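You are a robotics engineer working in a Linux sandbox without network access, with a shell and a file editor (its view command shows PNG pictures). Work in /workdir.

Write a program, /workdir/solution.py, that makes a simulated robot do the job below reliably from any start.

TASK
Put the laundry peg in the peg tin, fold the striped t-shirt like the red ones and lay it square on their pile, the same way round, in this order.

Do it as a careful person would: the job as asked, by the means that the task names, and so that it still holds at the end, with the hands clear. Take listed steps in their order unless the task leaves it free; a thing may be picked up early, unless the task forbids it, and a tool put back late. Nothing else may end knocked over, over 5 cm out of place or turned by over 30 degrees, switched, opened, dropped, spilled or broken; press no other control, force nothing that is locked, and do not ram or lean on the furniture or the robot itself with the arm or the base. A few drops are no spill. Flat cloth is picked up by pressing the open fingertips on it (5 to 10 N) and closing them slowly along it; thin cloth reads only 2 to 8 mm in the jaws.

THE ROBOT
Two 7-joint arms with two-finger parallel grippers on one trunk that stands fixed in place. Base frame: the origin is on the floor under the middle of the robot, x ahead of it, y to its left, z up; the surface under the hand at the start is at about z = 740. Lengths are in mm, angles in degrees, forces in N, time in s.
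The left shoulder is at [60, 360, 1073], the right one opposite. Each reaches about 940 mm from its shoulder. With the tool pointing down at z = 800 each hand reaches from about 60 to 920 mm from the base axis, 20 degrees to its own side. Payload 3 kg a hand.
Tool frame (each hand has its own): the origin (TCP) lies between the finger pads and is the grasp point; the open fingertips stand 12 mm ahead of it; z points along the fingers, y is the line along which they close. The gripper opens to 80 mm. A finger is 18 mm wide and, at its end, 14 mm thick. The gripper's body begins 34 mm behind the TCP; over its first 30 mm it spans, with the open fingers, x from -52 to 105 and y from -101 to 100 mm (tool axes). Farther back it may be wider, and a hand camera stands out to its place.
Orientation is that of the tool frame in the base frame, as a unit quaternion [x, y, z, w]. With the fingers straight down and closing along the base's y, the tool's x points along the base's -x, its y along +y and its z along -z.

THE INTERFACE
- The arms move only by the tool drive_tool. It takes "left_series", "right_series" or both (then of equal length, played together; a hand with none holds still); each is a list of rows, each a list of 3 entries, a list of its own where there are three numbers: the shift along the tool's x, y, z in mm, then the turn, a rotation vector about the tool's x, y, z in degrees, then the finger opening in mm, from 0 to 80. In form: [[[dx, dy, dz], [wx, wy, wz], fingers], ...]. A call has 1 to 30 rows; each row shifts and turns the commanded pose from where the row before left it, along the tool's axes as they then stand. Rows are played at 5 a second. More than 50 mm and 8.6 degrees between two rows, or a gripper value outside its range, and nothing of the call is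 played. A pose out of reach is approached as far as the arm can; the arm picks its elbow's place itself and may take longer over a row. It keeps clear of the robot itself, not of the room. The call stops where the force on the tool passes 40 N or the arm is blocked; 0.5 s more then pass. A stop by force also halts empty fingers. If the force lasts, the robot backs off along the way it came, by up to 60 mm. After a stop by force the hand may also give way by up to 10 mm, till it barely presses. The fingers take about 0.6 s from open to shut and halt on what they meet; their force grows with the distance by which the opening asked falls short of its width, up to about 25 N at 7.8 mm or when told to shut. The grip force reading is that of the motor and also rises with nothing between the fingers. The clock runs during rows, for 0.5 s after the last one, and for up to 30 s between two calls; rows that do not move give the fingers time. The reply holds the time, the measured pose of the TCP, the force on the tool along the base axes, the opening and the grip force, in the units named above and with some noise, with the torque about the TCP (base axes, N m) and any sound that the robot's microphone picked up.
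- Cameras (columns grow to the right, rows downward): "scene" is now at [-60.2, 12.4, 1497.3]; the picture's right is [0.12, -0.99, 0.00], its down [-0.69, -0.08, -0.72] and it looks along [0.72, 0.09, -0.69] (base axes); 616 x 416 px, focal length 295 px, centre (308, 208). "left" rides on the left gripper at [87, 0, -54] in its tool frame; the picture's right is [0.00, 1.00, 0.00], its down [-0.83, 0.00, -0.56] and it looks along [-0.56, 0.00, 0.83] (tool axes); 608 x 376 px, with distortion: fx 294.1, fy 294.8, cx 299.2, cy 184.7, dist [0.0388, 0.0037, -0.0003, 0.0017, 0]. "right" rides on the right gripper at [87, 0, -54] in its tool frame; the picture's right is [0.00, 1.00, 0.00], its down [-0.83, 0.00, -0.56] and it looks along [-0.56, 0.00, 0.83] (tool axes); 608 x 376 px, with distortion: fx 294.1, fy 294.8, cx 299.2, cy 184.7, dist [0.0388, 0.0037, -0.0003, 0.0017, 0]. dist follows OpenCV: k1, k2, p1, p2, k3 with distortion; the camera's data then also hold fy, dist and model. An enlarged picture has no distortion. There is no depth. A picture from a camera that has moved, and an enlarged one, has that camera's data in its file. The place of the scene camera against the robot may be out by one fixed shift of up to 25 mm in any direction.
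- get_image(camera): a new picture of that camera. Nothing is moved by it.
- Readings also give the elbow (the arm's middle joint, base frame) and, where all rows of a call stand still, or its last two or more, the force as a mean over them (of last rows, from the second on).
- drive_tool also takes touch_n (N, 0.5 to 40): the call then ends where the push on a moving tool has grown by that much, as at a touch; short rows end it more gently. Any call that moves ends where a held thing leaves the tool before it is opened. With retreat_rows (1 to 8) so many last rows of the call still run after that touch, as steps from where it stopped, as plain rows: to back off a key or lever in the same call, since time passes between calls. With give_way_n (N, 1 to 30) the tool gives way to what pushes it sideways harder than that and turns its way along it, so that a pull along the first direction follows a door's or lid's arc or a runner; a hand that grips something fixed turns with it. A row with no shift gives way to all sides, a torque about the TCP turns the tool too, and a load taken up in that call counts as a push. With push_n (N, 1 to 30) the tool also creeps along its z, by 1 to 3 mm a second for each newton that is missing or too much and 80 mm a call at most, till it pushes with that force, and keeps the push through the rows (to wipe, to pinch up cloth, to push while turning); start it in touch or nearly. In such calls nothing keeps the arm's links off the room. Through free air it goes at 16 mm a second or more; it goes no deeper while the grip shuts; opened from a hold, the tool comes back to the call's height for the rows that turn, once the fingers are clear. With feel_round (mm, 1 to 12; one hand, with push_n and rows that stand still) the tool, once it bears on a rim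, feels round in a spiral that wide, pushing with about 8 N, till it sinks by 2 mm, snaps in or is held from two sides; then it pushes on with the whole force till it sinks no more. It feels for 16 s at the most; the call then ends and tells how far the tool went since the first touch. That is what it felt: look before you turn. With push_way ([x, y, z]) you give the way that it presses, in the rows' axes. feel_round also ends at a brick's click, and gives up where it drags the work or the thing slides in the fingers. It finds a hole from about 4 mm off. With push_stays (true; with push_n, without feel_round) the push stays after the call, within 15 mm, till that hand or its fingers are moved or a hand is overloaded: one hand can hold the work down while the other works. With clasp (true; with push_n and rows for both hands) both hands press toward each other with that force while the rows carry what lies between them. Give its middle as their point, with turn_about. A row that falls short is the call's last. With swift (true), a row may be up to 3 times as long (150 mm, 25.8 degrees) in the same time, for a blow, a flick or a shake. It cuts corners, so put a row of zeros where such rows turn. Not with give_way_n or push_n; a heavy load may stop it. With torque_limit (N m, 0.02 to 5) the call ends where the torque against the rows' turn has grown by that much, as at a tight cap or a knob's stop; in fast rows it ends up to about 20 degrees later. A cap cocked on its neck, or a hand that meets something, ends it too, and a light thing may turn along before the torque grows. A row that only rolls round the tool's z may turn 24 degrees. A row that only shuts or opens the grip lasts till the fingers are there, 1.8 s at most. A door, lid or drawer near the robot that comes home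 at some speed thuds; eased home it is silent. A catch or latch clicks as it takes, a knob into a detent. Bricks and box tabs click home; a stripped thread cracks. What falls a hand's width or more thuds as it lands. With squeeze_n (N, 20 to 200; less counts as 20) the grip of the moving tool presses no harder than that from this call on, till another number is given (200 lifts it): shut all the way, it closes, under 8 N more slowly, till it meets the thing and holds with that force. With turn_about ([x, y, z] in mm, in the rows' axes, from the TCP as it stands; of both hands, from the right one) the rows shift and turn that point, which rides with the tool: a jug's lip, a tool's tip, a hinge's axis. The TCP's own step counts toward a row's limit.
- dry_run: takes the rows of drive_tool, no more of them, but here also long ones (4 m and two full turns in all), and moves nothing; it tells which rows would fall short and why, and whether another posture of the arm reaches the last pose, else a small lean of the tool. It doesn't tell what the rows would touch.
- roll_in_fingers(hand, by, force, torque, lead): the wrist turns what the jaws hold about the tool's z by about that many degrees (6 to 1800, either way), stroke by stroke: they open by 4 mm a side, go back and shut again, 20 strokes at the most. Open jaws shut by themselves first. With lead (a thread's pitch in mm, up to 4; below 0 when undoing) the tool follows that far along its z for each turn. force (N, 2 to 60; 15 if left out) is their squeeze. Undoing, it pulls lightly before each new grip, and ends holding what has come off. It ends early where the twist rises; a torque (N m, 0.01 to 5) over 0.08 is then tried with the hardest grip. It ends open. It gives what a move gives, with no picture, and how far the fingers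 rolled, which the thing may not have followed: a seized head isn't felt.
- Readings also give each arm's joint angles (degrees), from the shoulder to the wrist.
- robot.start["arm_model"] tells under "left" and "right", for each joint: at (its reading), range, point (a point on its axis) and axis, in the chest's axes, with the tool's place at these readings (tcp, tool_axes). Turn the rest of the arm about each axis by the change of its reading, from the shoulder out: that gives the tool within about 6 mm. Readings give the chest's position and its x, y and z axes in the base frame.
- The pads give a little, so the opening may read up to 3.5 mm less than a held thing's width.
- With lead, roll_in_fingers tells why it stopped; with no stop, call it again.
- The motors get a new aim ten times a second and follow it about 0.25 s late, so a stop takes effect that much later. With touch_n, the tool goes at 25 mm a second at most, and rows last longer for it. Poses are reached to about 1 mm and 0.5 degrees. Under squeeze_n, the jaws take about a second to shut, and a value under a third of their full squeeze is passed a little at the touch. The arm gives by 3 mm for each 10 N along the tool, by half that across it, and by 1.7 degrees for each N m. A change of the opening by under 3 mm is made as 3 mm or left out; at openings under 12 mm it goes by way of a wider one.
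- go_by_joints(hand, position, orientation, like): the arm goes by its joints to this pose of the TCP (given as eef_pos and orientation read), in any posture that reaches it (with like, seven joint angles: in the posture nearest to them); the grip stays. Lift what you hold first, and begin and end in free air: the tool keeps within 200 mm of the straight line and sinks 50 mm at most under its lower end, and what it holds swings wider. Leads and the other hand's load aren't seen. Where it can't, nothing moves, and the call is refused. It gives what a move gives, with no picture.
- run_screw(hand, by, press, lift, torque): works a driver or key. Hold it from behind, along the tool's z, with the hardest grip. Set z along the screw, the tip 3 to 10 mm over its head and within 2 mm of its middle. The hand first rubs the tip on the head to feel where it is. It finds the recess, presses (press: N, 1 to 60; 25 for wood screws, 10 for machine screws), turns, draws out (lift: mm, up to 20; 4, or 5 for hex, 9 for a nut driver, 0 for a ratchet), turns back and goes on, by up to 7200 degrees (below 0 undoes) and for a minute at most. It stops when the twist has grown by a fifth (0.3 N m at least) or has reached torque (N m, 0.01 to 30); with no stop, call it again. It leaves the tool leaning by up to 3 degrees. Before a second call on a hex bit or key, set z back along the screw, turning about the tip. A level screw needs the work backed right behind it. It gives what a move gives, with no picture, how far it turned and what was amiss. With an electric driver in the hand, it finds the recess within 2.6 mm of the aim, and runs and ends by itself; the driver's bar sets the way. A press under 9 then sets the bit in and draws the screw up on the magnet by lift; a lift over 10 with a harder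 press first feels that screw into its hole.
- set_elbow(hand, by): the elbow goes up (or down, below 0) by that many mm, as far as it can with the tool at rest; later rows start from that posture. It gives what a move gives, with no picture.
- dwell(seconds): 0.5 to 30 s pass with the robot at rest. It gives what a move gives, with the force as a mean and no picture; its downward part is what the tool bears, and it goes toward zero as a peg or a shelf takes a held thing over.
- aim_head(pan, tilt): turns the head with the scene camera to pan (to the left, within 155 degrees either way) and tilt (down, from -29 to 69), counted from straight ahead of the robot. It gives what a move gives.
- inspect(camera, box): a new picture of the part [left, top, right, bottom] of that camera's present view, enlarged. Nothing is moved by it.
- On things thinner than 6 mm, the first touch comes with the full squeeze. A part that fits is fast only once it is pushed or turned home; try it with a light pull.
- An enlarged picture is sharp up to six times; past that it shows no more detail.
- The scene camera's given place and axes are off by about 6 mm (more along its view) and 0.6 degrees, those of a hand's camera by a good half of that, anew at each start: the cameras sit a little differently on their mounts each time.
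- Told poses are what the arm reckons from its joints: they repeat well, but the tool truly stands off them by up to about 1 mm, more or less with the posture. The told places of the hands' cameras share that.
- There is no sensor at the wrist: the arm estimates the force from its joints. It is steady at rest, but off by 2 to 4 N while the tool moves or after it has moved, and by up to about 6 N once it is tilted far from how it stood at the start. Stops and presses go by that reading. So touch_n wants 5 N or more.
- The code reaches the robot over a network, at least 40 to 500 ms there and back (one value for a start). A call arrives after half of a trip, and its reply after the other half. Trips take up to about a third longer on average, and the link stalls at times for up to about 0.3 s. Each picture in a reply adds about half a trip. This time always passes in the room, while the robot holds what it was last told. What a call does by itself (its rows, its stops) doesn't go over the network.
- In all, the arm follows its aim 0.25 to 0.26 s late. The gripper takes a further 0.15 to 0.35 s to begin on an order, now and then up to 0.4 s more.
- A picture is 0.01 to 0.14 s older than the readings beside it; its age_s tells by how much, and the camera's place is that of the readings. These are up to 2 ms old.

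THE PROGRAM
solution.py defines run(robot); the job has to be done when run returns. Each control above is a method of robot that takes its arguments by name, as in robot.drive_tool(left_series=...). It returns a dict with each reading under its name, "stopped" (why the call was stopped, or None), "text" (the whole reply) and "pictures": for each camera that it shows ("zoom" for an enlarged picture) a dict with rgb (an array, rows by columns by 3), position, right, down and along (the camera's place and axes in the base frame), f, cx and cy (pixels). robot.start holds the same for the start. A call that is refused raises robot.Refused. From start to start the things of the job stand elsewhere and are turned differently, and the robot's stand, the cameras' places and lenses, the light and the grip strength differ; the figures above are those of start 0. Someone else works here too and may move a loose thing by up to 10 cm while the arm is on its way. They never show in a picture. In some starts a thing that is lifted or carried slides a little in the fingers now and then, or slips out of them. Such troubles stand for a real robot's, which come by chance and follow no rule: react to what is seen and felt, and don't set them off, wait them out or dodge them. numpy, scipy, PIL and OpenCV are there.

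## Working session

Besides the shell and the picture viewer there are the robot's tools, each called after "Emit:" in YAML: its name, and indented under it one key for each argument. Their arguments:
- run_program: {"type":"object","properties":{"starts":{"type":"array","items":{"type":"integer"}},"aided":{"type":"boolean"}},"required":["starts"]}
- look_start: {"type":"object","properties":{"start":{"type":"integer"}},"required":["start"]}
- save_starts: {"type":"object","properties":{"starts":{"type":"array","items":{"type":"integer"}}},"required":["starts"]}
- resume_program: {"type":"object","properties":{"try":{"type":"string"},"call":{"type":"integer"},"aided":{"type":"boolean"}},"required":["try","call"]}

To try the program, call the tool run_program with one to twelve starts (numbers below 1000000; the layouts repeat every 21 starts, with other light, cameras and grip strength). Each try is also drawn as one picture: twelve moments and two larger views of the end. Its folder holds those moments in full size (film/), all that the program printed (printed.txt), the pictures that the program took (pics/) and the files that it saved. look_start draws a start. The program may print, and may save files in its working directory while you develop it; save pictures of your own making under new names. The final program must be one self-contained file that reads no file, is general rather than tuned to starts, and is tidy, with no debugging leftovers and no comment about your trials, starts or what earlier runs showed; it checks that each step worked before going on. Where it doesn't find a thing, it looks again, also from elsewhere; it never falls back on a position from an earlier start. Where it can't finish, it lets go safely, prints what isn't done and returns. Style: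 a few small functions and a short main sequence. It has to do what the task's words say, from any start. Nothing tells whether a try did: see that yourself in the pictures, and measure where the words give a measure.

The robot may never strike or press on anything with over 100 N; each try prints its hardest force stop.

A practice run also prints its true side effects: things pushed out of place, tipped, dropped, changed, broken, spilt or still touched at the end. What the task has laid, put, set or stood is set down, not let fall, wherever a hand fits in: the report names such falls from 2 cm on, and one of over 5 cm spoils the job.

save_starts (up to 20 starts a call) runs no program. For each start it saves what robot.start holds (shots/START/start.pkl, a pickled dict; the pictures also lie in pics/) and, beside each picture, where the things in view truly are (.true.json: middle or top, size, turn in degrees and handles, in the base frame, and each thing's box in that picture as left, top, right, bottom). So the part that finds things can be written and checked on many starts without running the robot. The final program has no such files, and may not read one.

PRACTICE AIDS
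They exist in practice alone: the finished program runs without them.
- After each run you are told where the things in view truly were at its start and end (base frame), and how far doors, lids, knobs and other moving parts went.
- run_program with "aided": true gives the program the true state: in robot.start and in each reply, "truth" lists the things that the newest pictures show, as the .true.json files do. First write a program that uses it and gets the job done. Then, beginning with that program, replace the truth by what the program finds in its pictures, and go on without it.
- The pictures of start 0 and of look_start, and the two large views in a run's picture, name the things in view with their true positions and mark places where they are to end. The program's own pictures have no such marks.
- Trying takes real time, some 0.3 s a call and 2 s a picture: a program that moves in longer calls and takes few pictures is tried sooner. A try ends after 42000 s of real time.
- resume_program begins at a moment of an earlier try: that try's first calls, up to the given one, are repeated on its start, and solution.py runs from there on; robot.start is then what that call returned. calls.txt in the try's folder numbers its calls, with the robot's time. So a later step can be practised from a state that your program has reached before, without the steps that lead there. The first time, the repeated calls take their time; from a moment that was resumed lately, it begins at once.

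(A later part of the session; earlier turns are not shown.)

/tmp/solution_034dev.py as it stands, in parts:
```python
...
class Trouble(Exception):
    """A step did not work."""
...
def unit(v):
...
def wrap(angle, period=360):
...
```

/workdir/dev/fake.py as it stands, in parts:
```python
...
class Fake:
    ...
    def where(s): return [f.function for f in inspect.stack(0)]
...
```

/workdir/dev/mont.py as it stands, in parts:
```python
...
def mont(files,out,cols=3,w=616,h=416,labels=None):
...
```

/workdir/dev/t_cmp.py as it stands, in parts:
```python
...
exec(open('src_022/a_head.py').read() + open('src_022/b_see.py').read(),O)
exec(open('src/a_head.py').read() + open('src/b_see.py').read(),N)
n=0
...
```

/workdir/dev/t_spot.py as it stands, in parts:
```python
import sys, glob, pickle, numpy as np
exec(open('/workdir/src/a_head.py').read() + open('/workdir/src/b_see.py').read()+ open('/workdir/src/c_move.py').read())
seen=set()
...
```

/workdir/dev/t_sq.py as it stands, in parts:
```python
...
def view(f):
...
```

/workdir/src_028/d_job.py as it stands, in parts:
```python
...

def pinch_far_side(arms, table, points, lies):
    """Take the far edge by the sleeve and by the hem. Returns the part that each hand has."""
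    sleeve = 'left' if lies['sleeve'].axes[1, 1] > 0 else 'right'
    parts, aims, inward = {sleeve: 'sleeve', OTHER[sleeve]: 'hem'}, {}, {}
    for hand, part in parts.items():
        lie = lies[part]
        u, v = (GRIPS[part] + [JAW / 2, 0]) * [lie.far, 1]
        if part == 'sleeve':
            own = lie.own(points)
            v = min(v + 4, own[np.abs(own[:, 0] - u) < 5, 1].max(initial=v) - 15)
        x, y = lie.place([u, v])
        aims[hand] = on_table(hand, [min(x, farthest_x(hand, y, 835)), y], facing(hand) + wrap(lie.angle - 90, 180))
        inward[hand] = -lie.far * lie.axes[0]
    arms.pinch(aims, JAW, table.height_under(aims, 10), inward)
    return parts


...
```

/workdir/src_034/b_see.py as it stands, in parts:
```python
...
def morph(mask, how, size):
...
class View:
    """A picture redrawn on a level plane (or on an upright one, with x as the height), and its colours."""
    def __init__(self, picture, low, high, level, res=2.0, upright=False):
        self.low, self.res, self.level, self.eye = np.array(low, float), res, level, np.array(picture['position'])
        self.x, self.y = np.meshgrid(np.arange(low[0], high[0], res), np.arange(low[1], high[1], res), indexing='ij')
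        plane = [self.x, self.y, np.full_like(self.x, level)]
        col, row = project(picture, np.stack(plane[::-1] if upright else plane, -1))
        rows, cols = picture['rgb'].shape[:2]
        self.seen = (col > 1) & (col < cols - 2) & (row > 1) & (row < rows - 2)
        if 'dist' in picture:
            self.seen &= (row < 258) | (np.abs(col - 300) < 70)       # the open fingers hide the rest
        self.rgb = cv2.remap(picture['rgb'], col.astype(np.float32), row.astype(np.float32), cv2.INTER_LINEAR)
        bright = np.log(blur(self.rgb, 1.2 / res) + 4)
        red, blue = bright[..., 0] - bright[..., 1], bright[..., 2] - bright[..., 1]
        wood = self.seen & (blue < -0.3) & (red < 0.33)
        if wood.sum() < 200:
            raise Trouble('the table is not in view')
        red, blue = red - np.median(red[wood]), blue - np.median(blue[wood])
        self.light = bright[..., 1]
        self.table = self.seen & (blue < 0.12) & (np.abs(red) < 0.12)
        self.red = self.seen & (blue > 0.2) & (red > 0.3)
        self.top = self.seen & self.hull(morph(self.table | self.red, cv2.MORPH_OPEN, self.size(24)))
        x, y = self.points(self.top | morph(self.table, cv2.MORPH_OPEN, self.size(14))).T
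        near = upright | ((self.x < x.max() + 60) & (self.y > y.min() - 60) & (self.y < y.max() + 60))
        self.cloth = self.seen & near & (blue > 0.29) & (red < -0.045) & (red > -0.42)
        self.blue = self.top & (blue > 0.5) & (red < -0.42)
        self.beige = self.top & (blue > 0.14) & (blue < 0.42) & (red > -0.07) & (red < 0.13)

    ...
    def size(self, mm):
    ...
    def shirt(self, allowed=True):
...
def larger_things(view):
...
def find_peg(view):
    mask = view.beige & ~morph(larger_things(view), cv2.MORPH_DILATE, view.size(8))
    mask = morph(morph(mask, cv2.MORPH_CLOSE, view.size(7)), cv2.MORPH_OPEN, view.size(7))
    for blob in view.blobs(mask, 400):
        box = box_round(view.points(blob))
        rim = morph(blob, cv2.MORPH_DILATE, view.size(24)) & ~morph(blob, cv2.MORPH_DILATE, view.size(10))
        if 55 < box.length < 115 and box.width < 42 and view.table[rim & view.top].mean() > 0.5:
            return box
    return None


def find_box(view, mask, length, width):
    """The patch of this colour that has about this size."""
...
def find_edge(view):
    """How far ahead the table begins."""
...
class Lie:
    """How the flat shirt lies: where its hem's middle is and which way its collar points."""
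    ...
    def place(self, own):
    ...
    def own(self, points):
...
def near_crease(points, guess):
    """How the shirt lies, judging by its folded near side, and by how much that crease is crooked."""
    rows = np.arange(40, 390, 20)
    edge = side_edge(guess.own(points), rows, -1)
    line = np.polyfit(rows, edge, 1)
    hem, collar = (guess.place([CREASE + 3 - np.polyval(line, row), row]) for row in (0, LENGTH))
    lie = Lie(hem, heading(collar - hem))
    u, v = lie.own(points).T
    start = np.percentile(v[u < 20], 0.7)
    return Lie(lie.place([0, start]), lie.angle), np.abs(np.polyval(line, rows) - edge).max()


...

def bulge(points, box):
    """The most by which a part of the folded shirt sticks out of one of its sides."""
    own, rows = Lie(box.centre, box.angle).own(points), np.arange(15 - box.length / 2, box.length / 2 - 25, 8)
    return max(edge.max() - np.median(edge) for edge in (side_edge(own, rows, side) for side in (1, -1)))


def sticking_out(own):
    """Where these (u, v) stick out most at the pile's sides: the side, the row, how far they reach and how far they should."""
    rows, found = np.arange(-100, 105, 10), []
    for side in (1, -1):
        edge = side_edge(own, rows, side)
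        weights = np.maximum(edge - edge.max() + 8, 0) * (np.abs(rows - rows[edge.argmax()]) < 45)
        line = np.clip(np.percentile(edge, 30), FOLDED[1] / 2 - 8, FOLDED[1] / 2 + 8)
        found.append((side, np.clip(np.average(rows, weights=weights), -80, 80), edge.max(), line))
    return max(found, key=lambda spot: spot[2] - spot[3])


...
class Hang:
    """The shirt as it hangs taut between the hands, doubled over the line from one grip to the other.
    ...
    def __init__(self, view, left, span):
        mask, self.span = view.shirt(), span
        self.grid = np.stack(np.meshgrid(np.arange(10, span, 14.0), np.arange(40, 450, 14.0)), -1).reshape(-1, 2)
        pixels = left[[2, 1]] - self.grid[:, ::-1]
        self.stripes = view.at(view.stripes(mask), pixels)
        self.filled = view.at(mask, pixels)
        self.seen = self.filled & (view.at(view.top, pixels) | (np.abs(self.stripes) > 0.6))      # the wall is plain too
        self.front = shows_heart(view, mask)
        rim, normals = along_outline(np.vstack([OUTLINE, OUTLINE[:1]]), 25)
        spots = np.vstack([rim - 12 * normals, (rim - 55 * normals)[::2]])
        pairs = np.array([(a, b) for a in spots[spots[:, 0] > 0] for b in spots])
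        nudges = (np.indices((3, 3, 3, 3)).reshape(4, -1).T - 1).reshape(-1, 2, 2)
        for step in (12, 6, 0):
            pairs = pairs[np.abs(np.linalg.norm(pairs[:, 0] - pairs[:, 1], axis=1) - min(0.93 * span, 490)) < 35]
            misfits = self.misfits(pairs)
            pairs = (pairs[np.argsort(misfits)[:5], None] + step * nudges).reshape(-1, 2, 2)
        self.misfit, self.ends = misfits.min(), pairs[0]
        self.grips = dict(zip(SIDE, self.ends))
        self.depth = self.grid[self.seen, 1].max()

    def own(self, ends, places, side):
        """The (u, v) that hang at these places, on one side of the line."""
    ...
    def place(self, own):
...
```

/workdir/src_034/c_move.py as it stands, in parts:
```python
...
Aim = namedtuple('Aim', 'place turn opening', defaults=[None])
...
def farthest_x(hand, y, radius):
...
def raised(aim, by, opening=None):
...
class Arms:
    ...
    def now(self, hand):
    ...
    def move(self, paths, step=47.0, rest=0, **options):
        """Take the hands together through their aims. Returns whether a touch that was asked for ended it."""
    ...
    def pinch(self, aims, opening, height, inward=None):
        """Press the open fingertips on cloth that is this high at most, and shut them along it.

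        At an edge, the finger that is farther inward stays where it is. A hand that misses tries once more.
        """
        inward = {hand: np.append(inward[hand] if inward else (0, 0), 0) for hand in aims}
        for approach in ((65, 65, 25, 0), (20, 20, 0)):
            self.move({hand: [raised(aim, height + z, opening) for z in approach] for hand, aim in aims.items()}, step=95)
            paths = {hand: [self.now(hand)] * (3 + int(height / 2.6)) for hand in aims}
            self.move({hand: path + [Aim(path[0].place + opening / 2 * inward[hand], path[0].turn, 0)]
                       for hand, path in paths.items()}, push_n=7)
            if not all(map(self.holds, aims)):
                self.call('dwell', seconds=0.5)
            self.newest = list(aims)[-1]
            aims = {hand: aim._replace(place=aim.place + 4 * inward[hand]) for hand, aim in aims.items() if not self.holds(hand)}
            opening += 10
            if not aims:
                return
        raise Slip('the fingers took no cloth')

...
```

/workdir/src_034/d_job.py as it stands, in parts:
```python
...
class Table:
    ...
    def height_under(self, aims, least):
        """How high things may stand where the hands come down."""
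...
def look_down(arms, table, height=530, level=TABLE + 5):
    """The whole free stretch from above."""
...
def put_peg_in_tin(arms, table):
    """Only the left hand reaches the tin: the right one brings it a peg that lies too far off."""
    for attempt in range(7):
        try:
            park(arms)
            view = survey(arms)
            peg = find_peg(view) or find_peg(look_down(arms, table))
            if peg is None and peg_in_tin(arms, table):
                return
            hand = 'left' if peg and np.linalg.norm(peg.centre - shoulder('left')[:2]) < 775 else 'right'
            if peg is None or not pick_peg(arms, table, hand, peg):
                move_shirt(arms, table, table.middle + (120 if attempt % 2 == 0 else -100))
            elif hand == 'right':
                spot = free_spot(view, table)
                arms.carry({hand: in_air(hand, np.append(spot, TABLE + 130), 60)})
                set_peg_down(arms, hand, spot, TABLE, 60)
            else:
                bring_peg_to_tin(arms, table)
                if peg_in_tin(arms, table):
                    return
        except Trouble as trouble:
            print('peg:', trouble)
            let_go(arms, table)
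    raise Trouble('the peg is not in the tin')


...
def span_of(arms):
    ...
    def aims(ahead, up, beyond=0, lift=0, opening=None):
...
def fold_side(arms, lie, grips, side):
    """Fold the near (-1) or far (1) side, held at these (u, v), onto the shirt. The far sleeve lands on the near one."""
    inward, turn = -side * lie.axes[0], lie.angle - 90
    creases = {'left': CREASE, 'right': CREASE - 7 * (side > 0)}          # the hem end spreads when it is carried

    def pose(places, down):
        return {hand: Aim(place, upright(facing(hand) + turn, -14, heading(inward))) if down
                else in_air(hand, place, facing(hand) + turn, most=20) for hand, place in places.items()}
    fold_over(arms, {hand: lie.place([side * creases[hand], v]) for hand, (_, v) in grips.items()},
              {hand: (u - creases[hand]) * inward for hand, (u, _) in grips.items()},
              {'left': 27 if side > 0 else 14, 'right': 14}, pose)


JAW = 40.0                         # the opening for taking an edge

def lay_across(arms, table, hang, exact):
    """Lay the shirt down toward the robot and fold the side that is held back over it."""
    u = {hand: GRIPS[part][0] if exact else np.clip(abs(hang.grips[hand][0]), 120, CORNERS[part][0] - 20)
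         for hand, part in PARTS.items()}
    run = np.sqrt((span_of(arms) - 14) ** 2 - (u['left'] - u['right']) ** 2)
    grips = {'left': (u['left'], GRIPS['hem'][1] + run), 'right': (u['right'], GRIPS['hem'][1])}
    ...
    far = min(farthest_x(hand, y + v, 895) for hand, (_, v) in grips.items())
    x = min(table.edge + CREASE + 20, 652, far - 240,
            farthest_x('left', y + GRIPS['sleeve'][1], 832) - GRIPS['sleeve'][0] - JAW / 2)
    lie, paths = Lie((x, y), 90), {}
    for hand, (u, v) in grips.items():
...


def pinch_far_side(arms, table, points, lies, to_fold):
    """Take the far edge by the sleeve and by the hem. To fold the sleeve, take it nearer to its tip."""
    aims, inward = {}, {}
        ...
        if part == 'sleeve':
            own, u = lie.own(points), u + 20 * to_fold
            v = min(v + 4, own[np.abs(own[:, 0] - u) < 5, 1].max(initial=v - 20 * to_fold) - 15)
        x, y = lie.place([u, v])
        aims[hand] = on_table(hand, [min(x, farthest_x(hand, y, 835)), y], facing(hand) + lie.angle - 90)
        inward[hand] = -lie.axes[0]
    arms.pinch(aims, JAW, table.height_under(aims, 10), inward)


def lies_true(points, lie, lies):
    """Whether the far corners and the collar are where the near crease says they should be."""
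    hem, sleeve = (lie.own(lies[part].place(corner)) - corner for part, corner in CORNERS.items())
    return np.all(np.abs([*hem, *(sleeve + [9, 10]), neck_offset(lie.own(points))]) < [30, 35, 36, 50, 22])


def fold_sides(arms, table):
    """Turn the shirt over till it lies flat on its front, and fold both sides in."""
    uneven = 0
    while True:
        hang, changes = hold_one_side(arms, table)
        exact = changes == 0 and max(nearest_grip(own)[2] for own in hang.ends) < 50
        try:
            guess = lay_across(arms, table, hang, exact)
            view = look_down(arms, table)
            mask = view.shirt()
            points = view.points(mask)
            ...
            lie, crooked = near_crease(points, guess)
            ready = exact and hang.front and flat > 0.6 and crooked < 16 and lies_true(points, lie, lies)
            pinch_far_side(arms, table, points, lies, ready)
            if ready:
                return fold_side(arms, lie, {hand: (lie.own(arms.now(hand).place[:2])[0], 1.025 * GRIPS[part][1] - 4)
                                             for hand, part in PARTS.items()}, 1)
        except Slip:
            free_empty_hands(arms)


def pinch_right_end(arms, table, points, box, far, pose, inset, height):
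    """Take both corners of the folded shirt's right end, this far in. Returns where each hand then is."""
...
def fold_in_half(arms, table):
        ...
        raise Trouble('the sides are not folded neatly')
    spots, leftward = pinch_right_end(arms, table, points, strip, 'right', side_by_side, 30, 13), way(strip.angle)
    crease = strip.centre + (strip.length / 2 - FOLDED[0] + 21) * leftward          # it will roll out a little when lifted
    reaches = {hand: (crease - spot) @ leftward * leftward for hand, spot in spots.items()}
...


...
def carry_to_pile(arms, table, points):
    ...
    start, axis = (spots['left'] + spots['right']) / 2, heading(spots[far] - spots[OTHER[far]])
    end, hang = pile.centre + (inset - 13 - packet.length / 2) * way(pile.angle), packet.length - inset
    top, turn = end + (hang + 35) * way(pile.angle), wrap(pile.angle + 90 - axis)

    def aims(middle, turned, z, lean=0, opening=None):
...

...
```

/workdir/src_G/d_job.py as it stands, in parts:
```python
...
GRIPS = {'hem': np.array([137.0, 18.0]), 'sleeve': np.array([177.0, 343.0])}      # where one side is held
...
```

```bash
cd /workdir; python3 - <<'E'
import re
p='src/c_move.py'; s=open(p).read()
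old=s[s.index("            self.move({hand: [raised(aim, height + z, opening) for z in approach]"):s.index("            self.newest = list(aims)[-1]")]
new='''            self.move({hand: [raised(aim, height + z, opening) for z in approach] for hand, aim in aims.items()},
                      step=95, squeeze_n=200)
            paths = {hand: [self.now(hand)] * (3 + int(height / 2.6)) for hand in aims}
            self.move({hand: path + [Aim(path[0].place + opening / 2 * inward[hand], path[0].turn, 0)]
                       for hand, path in paths.items()}, push_n=7)
            weak = [hand for hand in aims if self.readings[hand + '_grasp_force'] < 15]
            if weak:                    # the slow closing has halted on the first fold
                self.move({hand: self.now(hand) for hand in weak}, squeeze_n=20)
'''
s=s.replace(old,new); open(p,'w').write(s)

p='src/d_job.py'; s=open(p).read()
def rep(a,b):
    global s
    assert s.count(a)==1,(s.count(a),a); s=s.replace(a,b)
rep("CREASE - 7 * (side > 0)","CREASE - 4 * (side > 0)")
rep('''def lay_across(arms, table, hang, exact):
    """Lay the shirt down toward the robot and fold the side that is held back over it."""
    u = {hand: GRIPS[part][0] if exact else np.clip(abs(hang.grips[hand][0]), 120, CORNERS[part][0] - 20)
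         for hand, part in PARTS.items()}
''','''def lay_across(arms, table, u):
    """Lay the shirt down toward the robot and fold the side that is held, at these u, back over it."""
''')
rep('''    x = min(table.edge + CREASE + 20, 652, far - 240,
            farthest_x('left', y + GRIPS['sleeve'][1], 832) - GRIPS['sleeve'][0] - JAW / 2)
''','''    in_reach = farthest_x('left', y + GRIPS['sleeve'][1], 832) - GRIPS['sleeve'][0] - JAW / 2
    x = min(np.clip(in_reach, table.edge + CREASE - 4, table.edge + CREASE + 20), 652, far - 240)
''')
rep('''def pinch_far_side(arms, table, points, lies, to_fold):
    """Take the far edge by the sleeve and by the hem. To fold the sleeve, take it nearer to its tip."""''','''def pinch_far_side(arms, table, points, lies):
    """Take the far edge by the sleeve and by the hem. Returns the u at which each hand has it."""''')
rep('''            own, u = lie.own(points), u + 20 * to_fold
            v = min(v + 4, own[np.abs(own[:, 0] - u) < 5, 1].max(initial=v - 20 * to_fold) - 15)
''','''            own = lie.own(points)
            v = min(v + 4, own[np.abs(own[:, 0] - u) < 5, 1].max(initial=v) - 15)
''')
rep('''    arms.pinch(aims, JAW, table.height_under(aims, 10), inward)
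''','''    arms.pinch(aims, JAW, table.height_under(aims, 10), inward)
    return {hand: lies[part].own(arms.now(hand).place[:2])[0] for hand, part in PARTS.items()}


def fold_far_side(arms, lie):
    """The edge is drawn a little longer on its way, so that it lands smooth."""
    u = {hand: lie.own(arms.now(hand).place[:2])[0] for hand in SIDE}
    sleeve = max(u['left'], (u['left'] + GRIPS['sleeve'][0]) / 2), 14 + min(339, span_of(arms) + 32)
    fold_side(arms, lie, {'left': sleeve, 'right': (u['right'], 14)}, 1)
''')
rep('''    uneven = 0
    while True:
''','''    uneven, pinched = 0, None
    while True:
''')
rep('''        try:
            guess = lay_across(arms, table, hang, exact)
''','''        estimate = {hand: np.clip(abs(hang.grips[hand][0]), 120, CORNERS[part][0] - 20) for hand, part in PARTS.items()}
        try:
            guess = lay_across(arms, table, pinched if exact else estimate)
''')
rep('''            ready = exact and hang.front and flat > 0.6 and crooked < 16 and lies_true(points, lie, lies)
            pinch_far_side(arms, table, points, lies, ready)
            if ready:
                return fold_side(arms, lie, {hand: (lie.own(arms.now(hand).place[:2])[0], 1.025 * GRIPS[part][1] - 4)
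                                             for hand, part in PARTS.items()}, 1)
''','''            pinched = pinch_far_side(arms, table, points, lies)
            if exact and hang.front and flat > 0.6 and crooked < 16 and lies_true(points, lie, lies):
                return fold_far_side(arms, lie)
''')
rep('''    u, v = lie.own(points).T
    middle = np.percentile(u[v < 70 - box.length / 2], [2, 98]).mean()
''','''    u, v = lie.own(points).T
    middle = lie.own(middle_at(points, box, 30 - box.length / 2))[0]
''')
rep('''    spots, leftward = pinch_right_end(arms, table, points, strip, 'right', side_by_side, 30, 13), way(strip.angle)
''','''    spots = pinch_right_end(arms, table, points, strip, 'right', side_by_side, 30, 13)
    leftward = unit(middle_at(points, strip, strip.length / 2 - 90) - middle_at(points, strip, 30 - strip.length / 2))
''')
rep('''    end, hang = pile.centre + (inset - 13 - packet.length / 2) * way(pile.angle), packet.length - inset
    top, turn = end + (hang + 35) * way(pile.angle), wrap(pile.angle + 90 - axis)
''','''    end, hang = Lie(pile.centre, pile.angle).place([-4, inset - 13 - packet.length / 2]), packet.length - inset
    top, turn = end + (hang + 35) * way(pile.angle), wrap(pile.angle + 92 - axis)
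''')
open(p,'w').write(s)

p='src/b_see.py'; s=open(p).read()
rep("FOLDED[1] / 2 - 8, FOLDED[1] / 2 + 8)","FOLDED[1] / 2 - 14, FOLDED[1] / 2 + 8)")
rep('''def bulge(points, box):''','''def middle_at(points, box, row):
    """The point halfway across the partly folded shirt, this far along from the middle of its outline."""
    lie = Lie(box.centre, box.angle)
    u, v = lie.own(points).T
    return lie.place([np.percentile(u[np.abs(v - row) < 40], [2, 98]).mean(), row])


def bulge(points, box):''')
open(p,'w').write(s)
E
ls runs/034_start101/*.pkl | wc -l; python3 - <<'E'
import pickle,glob,numpy as np
for f in sorted(glob.glob('/workdir/runs/034_start101/*.pkl')):
    pic,a,k,truth=pickle.load(open(f,'rb')); im=pic['rgb'].astype(float); b=np.log(im+4); red,blue=b[...,0]-b[...,1],b[...,2]-b[...,1]
    w=(blue<-0.3)&(red<0.33); u=w&(im[...,0]<250)
    print(f.split('/')[-1],'dist' in pic,np.round(pic['position']),w.sum(),u.sum(),np.median(im[w],0),np.round([np.median(red[w]),np.median(blue[w]),np.median(red[u]),np.median(blue[u])],2))
E
```

```text
42
v01_.pkl False [ -60.   -0. 1497.] 64418 14794 [254. 254. 164.] [ 0.   -0.4   0.23 -0.39]
v02_.pkl True [ 563.  -63. 1270.] 159152 159152 [136. 125.  76.] [ 0.08 -0.48  0.08 -0.48]
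v03_put_peg_in_tin.pkl False [ -60.    0. 1497.] 64259 14775 [255. 254. 164.] [ 0.   -0.4   0.23 -0.4 ]
v04_pick_peg.pkl True [ 702. -364. 1028.] 165337 165337 [155. 144.  88.] [ 0.08 -0.48  0.08 -0.48]
v05_pick_peg.pkl True [ 720. -364.  909.] 175998 175998 [135. 124.  76.] [ 0.08 -0.47  0.08 -0.47]
v06_put_peg_in_tin.pkl False [ -60.   -0. 1497.] 64807 14729 [255. 254. 164.] [ 0.   -0.4   0.23 -0.39]
v07_pick_peg.pkl True [ 629. -316. 1029.] 160513 160513 [155. 143.  87.] [ 0.07 -0.48  0.07 -0.48]
v08_pick_peg.pkl True [ 643. -312.  910.] 175673 175673 [138. 128.  77.] [ 0.08 -0.48  0.08 -0.48]
v09_put_peg_in_tin.pkl False [ -60.   -0. 1497.] 64625 14888 [254. 254. 164.] [ 0.   -0.4   0.23 -0.39]
v10_pick_peg.pkl True [ 527.  -36. 1030.] 82082 82082 [164. 136.  77.] [ 0.18 -0.56  0.18 -0.56]
v11_put_peg_in_tin.pkl False [ -60.    0. 1497.] 64167 14726 [255. 254. 164.] [ 0.   -0.4   0.23 -0.4 ]
v12_pick_peg.pkl True [ 527.  -37. 1029.] 82463 82463 [172. 143.  81.] [ 0.18 -0.55  0.18 -0.55]
v13_put_peg_in_tin.pkl False [ -60.   -0. 1497.] 64294 14661 [255. 254. 164.] [ 0.   -0.4   0.23 -0.4 ]
v14_pick_peg.pkl True [ 527.  -38. 1027.] 82942 82942 [157. 130.  73.] [ 0.18 -0.56  0.18 -0.56]
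v15_put_peg_in_tin.pkl False [ -60.   -0. 1497.] 64160 14500 [254. 254. 164.] [ 0.   -0.4   0.23 -0.4 ]
v16_pick_peg.pkl True [ 523.  -40. 1029.] 83154 83154 [180. 150.  85.] [ 0.18 -0.55  0.18 -0.55]
v17_put_peg_in_tin.pkl False [ -60.    0. 1497.] 63828 14393 [254. 254. 164.] [ 0.   -0.4   0.23 -0.4 ]
v18_pick_peg.pkl True [ 630.  110. 1027.] 91093 91093 [157. 130.  70.] [ 0.19 -0.58  0.19 -0.58]
v19_pick_peg.pkl True [614.  85. 909.] 117589 117589 [151. 124.  67.] [ 0.19 -0.57  0.19 -0.57]
v20_bring_peg_to_tin.pkl True [620. 264. 975.] 195994 195994 [142. 117.  64.] [ 0.19 -0.57  0.19 -0.57]
v21_bring_peg_to_tin.pkl True [630. 247. 903.] 191318 191318 [152. 125.  68.] [ 0.19 -0.57  0.19 -0.57]
v22_peg_in_tin.pkl True [640. 249. 959.] 192784 192784 [141. 116.  63.] [ 0.19 -0.57  0.19 -0.57]
v23_find_pile.pkl True [ 678. -489. 1138.] 139430 139430 [151. 140.  85.] [ 0.08 -0.48  0.08 -0.48]
v24_pinch_corner.pkl True [ 566.  -77. 1270.] 162053 162053 [156. 145.  88.] [ 0.08 -0.47  0.08 -0.47]
v25_take_far_corner.pkl True [ 669.   66. 1081.] 133190 133190 [163. 135.  73.] [ 0.19 -0.59  0.19 -0.59]
v26_hang_taut.pkl False [ -60.   -0. 1497.] 101424 6357 [255. 255. 164.] [ 0.   -0.43  0.13 -0.45]
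v27_covers_pile.pkl True [ 680. -502. 1140.] 136451 136451 [142. 132.  80.] [ 0.08 -0.48  0.08 -0.48]
v28_find_pile.pkl True [ 680. -502. 1140.] 136413 136413 [143. 132.  80.] [ 0.08 -0.48  0.08 -0.48]
v29_pinch_corner.pkl True [ 570.  -76. 1270.] 158921 158921 [139. 129.  78.] [ 0.08 -0.48  0.08 -0.48]
v30_take_far_corner.pkl True [ 669.   65. 1081.] 114701 114701 [158. 130.  70.] [ 0.19 -0.58  0.19 -0.58]
v31_take_far_corner.pkl True [ 671. -216. 1078.] 122719 122719 [145. 135.  81.] [ 0.08 -0.49  0.08 -0.49]
v32_hang_taut.pkl False [ -60.   -0. 1497.] 98237 5655 [255. 255. 167.] [ 0.   -0.41  0.14 -0.45]
v33_covers_pile.pkl True [ 680. -502. 1140.] 139865 139865 [139. 129.  78.] [ 0.08 -0.48  0.08 -0.48]
v34_find_pile.pkl True [ 680. -502. 1139.] 139770 139770 [155. 143.  87.] [ 0.08 -0.48  0.08 -0.48]
v35_pinch_corner.pkl True [ 571.  -75. 1270.] 159274 159274 [158. 146.  89.] [ 0.08 -0.47  0.08 -0.47]
v36_take_far_corner.pkl True [ 671.   67. 1079.] 139398 139398 [149. 122.  66.] [ 0.19 -0.59  0.19 -0.59]
v37_hang_taut.pkl False [ -60.   -0. 1497.] 102438 4891 [255. 255. 168.] [ 0.   -0.4   0.13 -0.44]
v38_covers_pile.pkl True [ 680. -502. 1140.] 136412 136412 [148. 137.  83.] [ 0.08 -0.48  0.08 -0.48]
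v39_find_pile.pkl True [ 680. -503. 1138.] 137417 137417 [165. 153.  94.] [ 0.08 -0.47  0.08 -0.47]
v40_pinch_corner.pkl True [ 568.  -76. 1269.] 160312 160312 [154. 143.  87.] [ 0.08 -0.47  0.08 -0.47]
v41_take_far_corner.pkl True [ 670.   66. 1077.] 127379 127379 [172. 142.  77.] [ 0.19 -0.58  0.19 -0.58]
v42_hang_taut.pkl False [ -60.   -0. 1497.] 106820 5444 [255. 255. 167.] [ 0.   -0.41  0.13 -0.44]
```

```bash
cd /workdir; python3 - <<'E'
p='src/b_see.py'; s=open(p).read()
def rep(a,b):
    global s
    assert s.count(a)==1,(s.count(a),a); s=s.replace(a,b)
rep('''            raise Trouble('the table is not in view')
        red, blue = red - np.median''','''            raise Trouble('the table is not in view')
        red = np.where(wood & (self.rgb[..., 0] > 248), np.maximum(red, 0.13), red)        # over-exposed wood loses its red
        red, blue = red - np.median''')
rep("self.depth = self.grid[self.seen, 1].max()","self.depth = self.grid[self.seen, 1].max(initial=0)")
open(p,'w').write(s)
E
cat dev/t_end.py | head -20; dev/build.sh final; cat > dev/t_101.py <<'E'
import sys,glob,pickle; sys.path.insert(0,'/workdir/dev'); sys.path.insert(0,'/workdir')
from solution import *
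from mont import mont
ims,labs=[],[]
for f in sorted(glob.glob('/workdir/runs/034_start101/*.pkl')):
    pic,a,k,truth=pickle.load(open(f,'rb'))
    if 'dist' in pic: continue
    v=View(pic,*a,**k); im=v.rgb.copy()
    if 'hang' in f:
        try:
            m=v.shirt(); im[m&~morph(m,cv2.MORPH_ERODE,3)]=(255,0,255)
            low,high,x=a[:3]; span=high[1]-low[1]-200; h=Hang(v,np.array([x,high[1]-100,1215.]),span); print(f[-20:],h.misfit,h.ends,h.depth,h.front)
        except Trouble as e: print(f,e)
    else:
        print(f[-25:],find_peg(v),[t['centre'] for t in truth if 'laundry' in t['name']],find_box(v,v.blue,125,85),find_box(v,v.red,*FOLDED),find_edge(v)); im[v.beige]=(255,0,255); im[v.cloth]//=2
    if 'hang' in f or len(ims)<2: ims.append(im[::-1,::-1,::-1]); labs.append(f[-20:])
mont(ims,'/workdir/pics/m.png',3,600,400,labs)
E
python3 dev/t_101.py
```

```text
import sys,glob,pickle,numpy as np,cv2
sys.path.insert(0,'/workdir/dev'); from mont import mont
G={}; exec(''.join(open(f'/workdir/src/{n}.py').read() for n in ('a_head','b_see','c_move','d_job')),G); globals().update(G)
def end(f, level=800, R=160, res=0.8):
    pic,a,k,truth=pickle.load(open(f,'rb'))
    reds=sorted([t for t in truth or [] if t['name'].startswith('folded')],key=lambda t:-t['centre'][2])
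    if reds: c,ang=np.array(reds[0]['centre'][:2]),wrap(reds[0]['yaw']+90,180)
    else: c,ang=(np.array(a[0])+a[1])/2,0
    L=Lie(c,ang); v,u=np.meshgrid(np.arange(R,-R,-res),np.arange(-R,R,res),indexing='ij')
    P=L.place(np.stack([u,v],-1)); col,row=project(pic,np.dstack([P,np.full(u.shape,level)]))
    im=cv2.remap(pic['rgb'],col.astype(np.float32),row.astype(np.float32),cv2.INTER_CUBIC)[...,::-1].copy()
    px=lambda u,v:(int((u+R)/res),int((R-v)/res))
    for g,colr in((0,(0,255,255)),(25,(0,0,255))):
        for su in(-1,1):
            for sv in(-1,1): cv2.drawMarker(im,px(su*(94.5+g),sv*(114.5+g)),colr,cv2.MARKER_CROSS,14,1)
    for t in truth or []:
        if t['name'].startswith('striped'):
            cv2.circle(im,px(*L.own(t['neck'][:2])),3,(0,255,0),-1)
    return im
if __name__=='__main__':
uns/034_start101/v01_.pkl None [[765.0, -309.0, 748.0]] Box(centre=array([751.25, 261.25]), length=142.5, width=87.5, angle=0.0) Box(centre=array([ 763.24993896, -474.75      ]), length=200.1280975341797, width=171.05921936035156, angle=-26.565048217773438) 482.5
01/v03_put_peg_in_tin.pkl None [[765.0, -309.0, 748.0]] Box(centre=array([751.25, 261.25]), length=142.5, width=87.5, angle=0.0) Box(centre=array([ 757.80236816, -473.5413208 ]), length=187.2911834716797, width=174.3669891357422, angle=-28.810791015625) 485.0
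01/v06_put_peg_in_tin.pkl None [[697.0, -266.0, 748.0]] Box(centre=array([751.25, 261.25]), length=142.5, width=87.5, angle=0.0) None 485.0
01/v09_put_peg_in_tin.pkl Box(centre=array([482.5 , 356.25]), length=102.5, width=10.0, angle=-90.0) [[582.0, 24.0, 748.0]] Box(centre=array([752.5 , 261.25]), length=140.0, width=87.5, angle=0.0) None 482.5
01/v11_put_peg_in_tin.pkl None [[582.0, 24.0, 748.0]] Box(centre=array([752.5 , 261.25]), length=140.0, width=87.5, angle=0.0) Box(centre=array([ 761.48266602, -473.26348877]), length=197.29283142089844, width=170.32687377929688, angle=-25.559967041015625) 485.0
01/v13_put_peg_in_tin.pkl None [[582.0, 24.0, 748.0]] Box(centre=array([752.5, 262.5]), length=145.0, width=85.0, angle=0.0) None 485.0
01/v15_put_peg_in_tin.pkl None [[582.0, 24.0, 748.0]] Box(centre=array([754.15515137, 263.11206055]), length=142.54771423339844, width=87.34901428222656, angle=3.3664603233337402) Box(centre=array([ 761.94354248, -473.15701294]), length=200.41749572753906, width=169.90931701660156, angle=-25.016891479492188) 485.0
01/v17_put_peg_in_tin.pkl None [[582.0, 24.0, 748.0]] Box(centre=array([753.75, 261.25]), length=142.5, width=87.5, angle=0.0) Box(centre=array([ 756.25012207, -471.25006104]), length=184.4755859375, width=171.0592041015625, angle=-26.565048217773438) 485.0
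01/v26_hang_taut.pkl 0.3045772435239756 [[ 225.98407188  284.26908603]
 [-140.49639404  183.40673319]] 250.0 False
01/v32_hang_taut.pkl 0.17078316145152683 [[ 131.5           6.        ]
 [-236.43410843  325.91853993]] 292.0 False
01/v37_hang_taut.pkl 0.2083098059701174 [[ 153.79541994  347.72846349]
 [-109.49774822  189.0654741 ]] 278.0 False
01/v42_hang_taut.pkl 0.5979823473051977 [[ 165.90117469   18.40437125]
 [-133.54471251  350.27888795]] 208.0 False
```

View /workdir/pics/m.png

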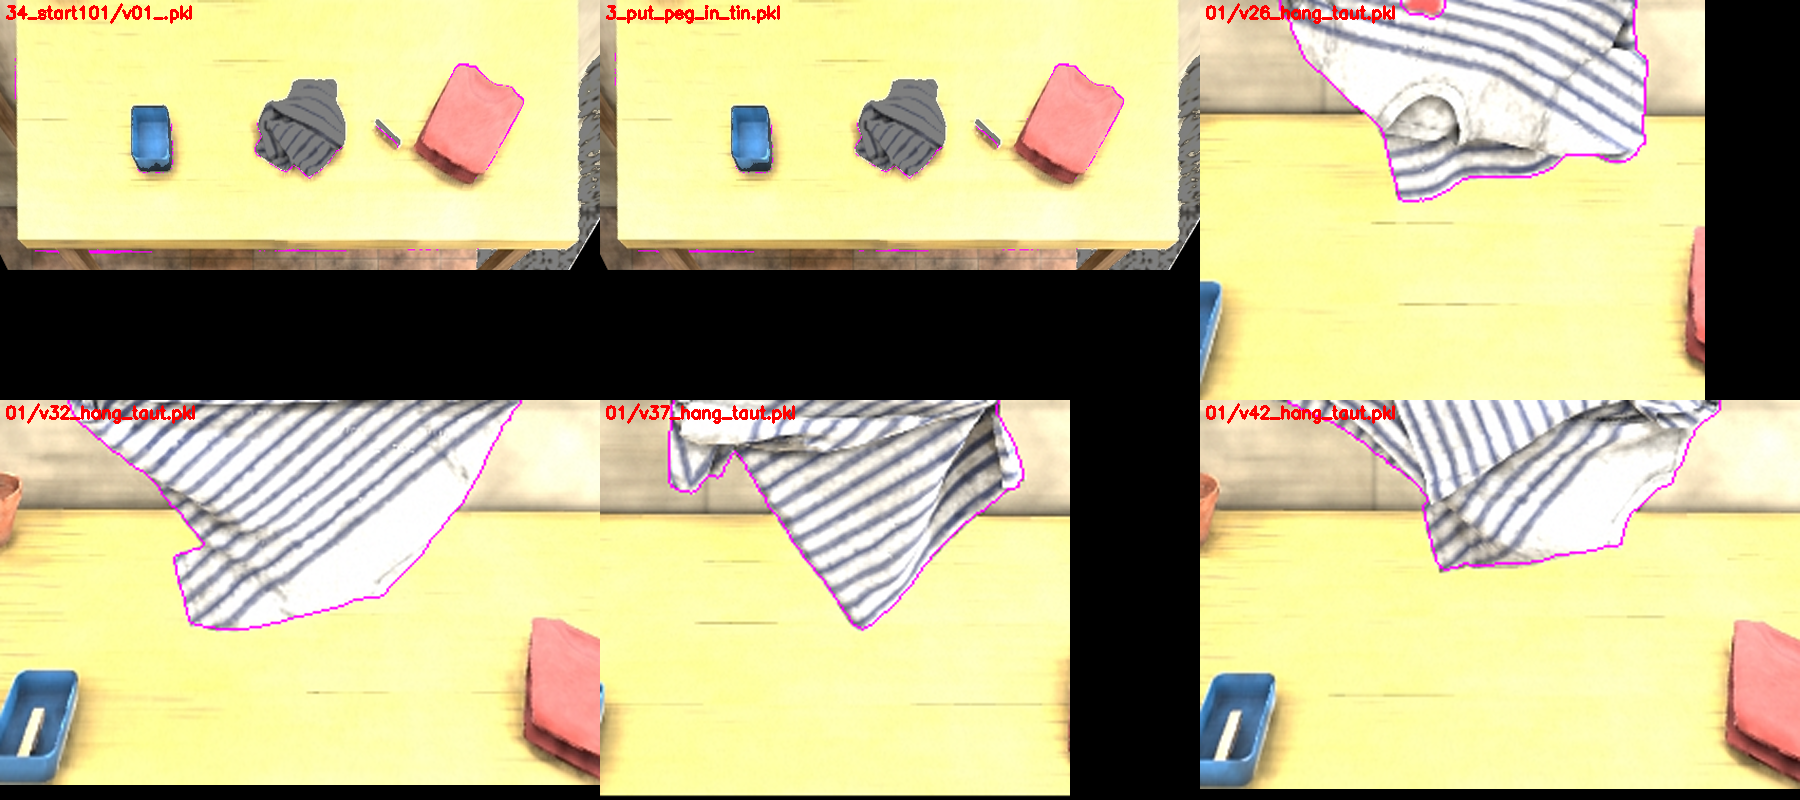

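```bash
cd /workdir; python3 - <<'E'
p='src/b_see.py'; s=open(p).read()
def rep(a,b):
    global s
    assert s.count(a)==1,(s.count(a),a); s=s.replace(a,b)
rep('''        red = np.where(wood & (self.rgb[..., 0] > 248), np.maximum(red, 0.13), red)        # over-exposed wood loses its red
''','''        burnt = self.rgb[..., 0] > 248          # what is over-exposed loses some of its red
        red = np.where(wood & burnt, np.maximum(red, 0.13), red)
''')
rep("self.red = self.seen & (blue > 0.2) & (red > 0.3)","self.red = self.seen & (blue > 0.2) & (red > 0.3 - 0.1 * burnt)")
rep("    mask = view.beige & ~morph(larger_things(view), cv2.MORPH_DILATE, view.size(8))\n",
    "    mask = view.beige & ~morph(larger_things(view) | ~view.top, cv2.MORPH_DILATE, view.size(8))\n")
open(p,'w').write(s)
p='src/d_job.py'; s=open(p).read()
rep("peg = find_peg(view) or find_peg(look_down(arms, table))","peg = (find_peg(view) if attempt < 4 else None) or find_peg(look_down(arms, table))")
open(p,'w').write(s)
E
dev/build.sh final; python3 dev/t_101.py; grep -h "find_peg" runs/034_*/log.txt runs/028_*/log.txt | awk -F, '{print $4}' | sort -n | head -20 | tr '\n' ' '
```

```text
uns/034_start101/v01_.pkl None [[765.0, -309.0, 748.0]] Box(centre=array([751.25, 261.25]), length=142.5, width=87.5, angle=0.0) Box(centre=array([ 782.61212158, -487.88406372]), length=244.658935546875, width=175.50390625, angle=-28.739795684814453) 482.5
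01/v03_put_peg_in_tin.pkl None [[765.0, -309.0, 748.0]] Box(centre=array([751.25, 261.25]), length=142.5, width=87.5, angle=0.0) Box(centre=array([ 782.83831787, -488.24859619]), length=245.34046936035156, width=176.00987243652344, angle=-28.810791015625) 485.0
01/v06_put_peg_in_tin.pkl None [[697.0, -266.0, 748.0]] Box(centre=array([751.25, 261.25]), length=142.5, width=87.5, angle=0.0) Box(centre=array([ 781.66387939, -488.40762329]), length=245.61123657226562, width=177.17529296875, angle=-28.610458374023438) 485.0
01/v09_put_peg_in_tin.pkl None [[582.0, 24.0, 748.0]] Box(centre=array([752.5 , 261.25]), length=140.0, width=87.5, angle=0.0) Box(centre=array([ 781.76745605, -488.00952148]), length=245.41172790527344, width=176.7762451171875, angle=-28.610462188720703) 482.5
01/v11_put_peg_in_tin.pkl None [[582.0, 24.0, 748.0]] Box(centre=array([752.5 , 261.25]), length=140.0, width=87.5, angle=0.0) Box(centre=array([ 782.49047852, -487.78051758]), length=244.57235717773438, width=176.1473388671875, angle=-28.49563217163086) 485.0
01/v13_put_peg_in_tin.pkl None [[582.0, 24.0, 748.0]] Box(centre=array([752.5, 262.5]), length=145.0, width=85.0, angle=0.0) Box(centre=array([ 782.44555664, -487.86331177]), length=244.57235717773438, width=176.33566284179688, angle=-28.49563217163086) 485.0
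01/v15_put_peg_in_tin.pkl None [[582.0, 24.0, 748.0]] Box(centre=array([754.15515137, 263.11206055]), length=142.54771423339844, width=87.34901428222656, angle=3.3664603233337402) Box(centre=array([ 782.04492188, -487.59185791]), length=245.36679077148438, width=176.2979736328125, angle=-28.393020629882812) 485.0
01/v17_put_peg_in_tin.pkl None [[582.0, 24.0, 748.0]] Box(centre=array([753.75, 261.25]), length=142.5, width=87.5, angle=0.0) Box(centre=array([ 782.1895752 , -487.44433594]), length=243.61602783203125, width=175.7786407470703, angle=-28.610458374023438) 485.0
01/v26_hang_taut.pkl 0.3045772435239756 [[ 225.98407188  284.26908603]
 [-140.49639404  183.40673319]] 250.0 False
01/v32_hang_taut.pkl 0.17078316145152683 [[ 131.5           6.        ]
 [-236.43410843  325.91853993]] 292.0 False
01/v37_hang_taut.pkl 0.2083098059701174 [[ 153.79541994  347.72846349]
 [-109.49774822  189.0654741 ]] 278.0 False
01/v42_hang_taut.pkl 0.5979823473051977 [[ 165.90117469   18.40437125]
 [-133.54471251  350.27888795]] 208.0 False
12.00 12.50 13.19 13.44 13.48 13.50 13.50 13.58 13.73 13.82 13.86 13.91 13.97 14.00 14.00 14.09 14.10 14.14 14.22 14.24 
```

```bash
cd /workdir; grep -h -B7 -A6 "!  *slide" runs/034_*/log.txt | sed -e 's/ q\[[^]]*\]//g' | cut -c1-260; cat > dev/t_pegreg.py <<'E'
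import glob,pickle,numpy as np
def load(d):
    G={}; exec(''.join(open(f'/workdir/{d}/{n}.py').read() for n in ('a_head','b_see')),G); return G
A,B=load('src_034'),load('src'); n=0
for f in sorted(glob.glob('/workdir/runs/0[23][48]_*/*peg*.pkl')):
    if 'peg_in_tin.pkl' in f and 'put_' not in f or 'bring' in f: continue
    pic,a,k,truth=pickle.load(open(f,'rb')); r=[G['find_peg'](G['View'](pic,*a,**k)) for G in (A,B)]; n+=1
    if (r[0] is None)!=(r[1] is None) or (r[0] and np.linalg.norm(r[0].centre-r[1].centre)>1): print(f[14:],r)
print(n)
E
python3 dev/t_pegreg.py
```

```text
    reds [([644, -253], 9), ([644, -241], 6)]
    < find_box ([637.7, -250.0],221.57,183.10,8.97)
  < find_pile ([643.3, -249.1],229.00,189.00,8.97)
  > draw_pile . . [771.1, -460.0]
    > slide . Aim([643.3, -249.1, 752.0]) Aim([771.1, -460.0, 752.0])
      #336 t718.6 r14839 swift R[642,-250,797] F[-2,1,-1] w79.9 g0 
      #337 t720.0 r14847 push_n R[642,-251,792] F[-3,1,0] w79.9 g0 stopped in row 4 (right hand): the force on the tool passed its limit at 40 N (the readings are from after the stop); the commanded pose is now the measured one
      !  slide stopped in row 4 (right hand): the force on the tool passed its limit at 40 N (the readings are from after the stop); the commanded pose is now the measured one
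    !  draw_pile stopped in row 4 (right hand): the force on the tool passed its limit at 40 N (the readings are from after the stop); the commanded pose is now the measured one
  !  make_room stopped in row 4 (right hand): the force on the tool passed its limit at 40 N (the readings are from after the stop); the commanded pose is now the measured one
> let_go . .
  #338 t721.2 r14853 L[470,409,1080] F[-1,-1,-2] w79.9 g0 R[642,-250,851] F[-2,2,-2] w79.9 g0 
  #339 t723.0 r14858 swift L[470,408,1020] F[-1,0,-2] w79.9 g0 R[470,-492,1020] F[-1,2,-2] w79.9 g0 
> covers_pile . .
--
  < find_pile ([806.6, -333.3],229.00,189.00,16.26)
  > draw_pile . . [806.6, -460.0]
    > slide . Aim([806.6, -333.3, 752.0]) Aim([806.6, -460.0, 752.0])
      #40 t61.3 r243 swift R[808,-334,796] F[-2,-1,0] w80.1 g0 
      #41 t63.3 r252 push_n R[808,-334,788] F[-3,-1,6] w80.1 g0 
      #42 t64.7 r261 push_n R[808,-334,787] F[-7,-1,14] w80.1 g0 
      #43 t66.1 r272 push_n R[809,-356,788] F[-4,-1,6] w79.8 g0 stopped in row 3 (right hand): the force on the tool passed its limit at 40 N (the readings are from after the stop); the commanded pose is now the measured one
      !  slide stopped in row 3 (right hand): the force on the tool passed its limit at 40 N (the readings are from after the stop); the commanded pose is now the measured one
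    !  draw_pile stopped in row 3 (right hand): the force on the tool passed its limit at 40 N (the readings are from after the stop); the commanded pose is now the measured one
  !  make_room stopped in row 3 (right hand): the force on the tool passed its limit at 40 N (the readings are from after the stop); the commanded pose is now the measured one
> let_go . .
  #44 t67.4 r281 L[471,496,1080] F[1,0,-2] w80.1 g0 R[808,-354,846] F[-1,-1,0] w80.1 g0 
  #45 t69.5 r288 swift L[470,496,1020] F[0,0,-1] w80.1 g0 R[471,-405,1020] F[-2,-1,0] w80.1 g0 
> covers_pile . .
028_start71/v08_pick_peg.pkl [Box(centre=array([565.43170166,  33.83573914]), length=89.00776672363281, width=14.920376777648926, angle=59.03623962402344), Box(centre=array([563.96899414,  28.09025192]), length=77.79669952392578, width=13.728828430175781, angle=56.3099365234375)]
034_start101/v03_put_peg_in_tin.pkl [Box(centre=array([ 766.25      , -299.99996948]), length=86.62057495117188, width=19.445436477661133, angle=45.0), None]
034_start101/v06_put_peg_in_tin.pkl [Box(centre=array([ 699.64111328, -258.58914185]), length=84.60760498046875, width=19.173032760620117, angle=39.289405822753906), None]
034_start101/v09_put_peg_in_tin.pkl [Box(centre=array([ 527.5, -127.5]), length=70.0, width=25.0, angle=-90.0), None]
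034_start101/v11_put_peg_in_tin.pkl [Box(centre=array([ 527.5 , -128.75]), length=72.5, width=25.0, angle=-90.0), None]
034_start101/v13_put_peg_in_tin.pkl [Box(centre=array([ 528.75, -128.75]), length=72.5, width=27.5, angle=-90.0), None]
034_start101/v15_put_peg_in_tin.pkl [Box(centre=array([ 528.69232178, -131.46154785]), length=77.65802764892578, width=25.793560028076172, angle=-86.8201699256897), None]
034_start101/v17_put_peg_in_tin.pkl [Box(centre=array([584.60491943,  30.75128937]), length=82.23896026611328, width=16.555763244628906, angle=59.74356460571289), None]
034_start91/v06_put_peg_in_tin.pkl [Box(centre=array([ 573.29492188, -135.97192383]), length=66.95892333984375, width=22.517160415649414, angle=58.570438385009766), Box(centre=array([ 574.190979  , -134.50563049]), length=70.395751953125, width=22.517160415649414, angle=58.570438385009766)]
138
```

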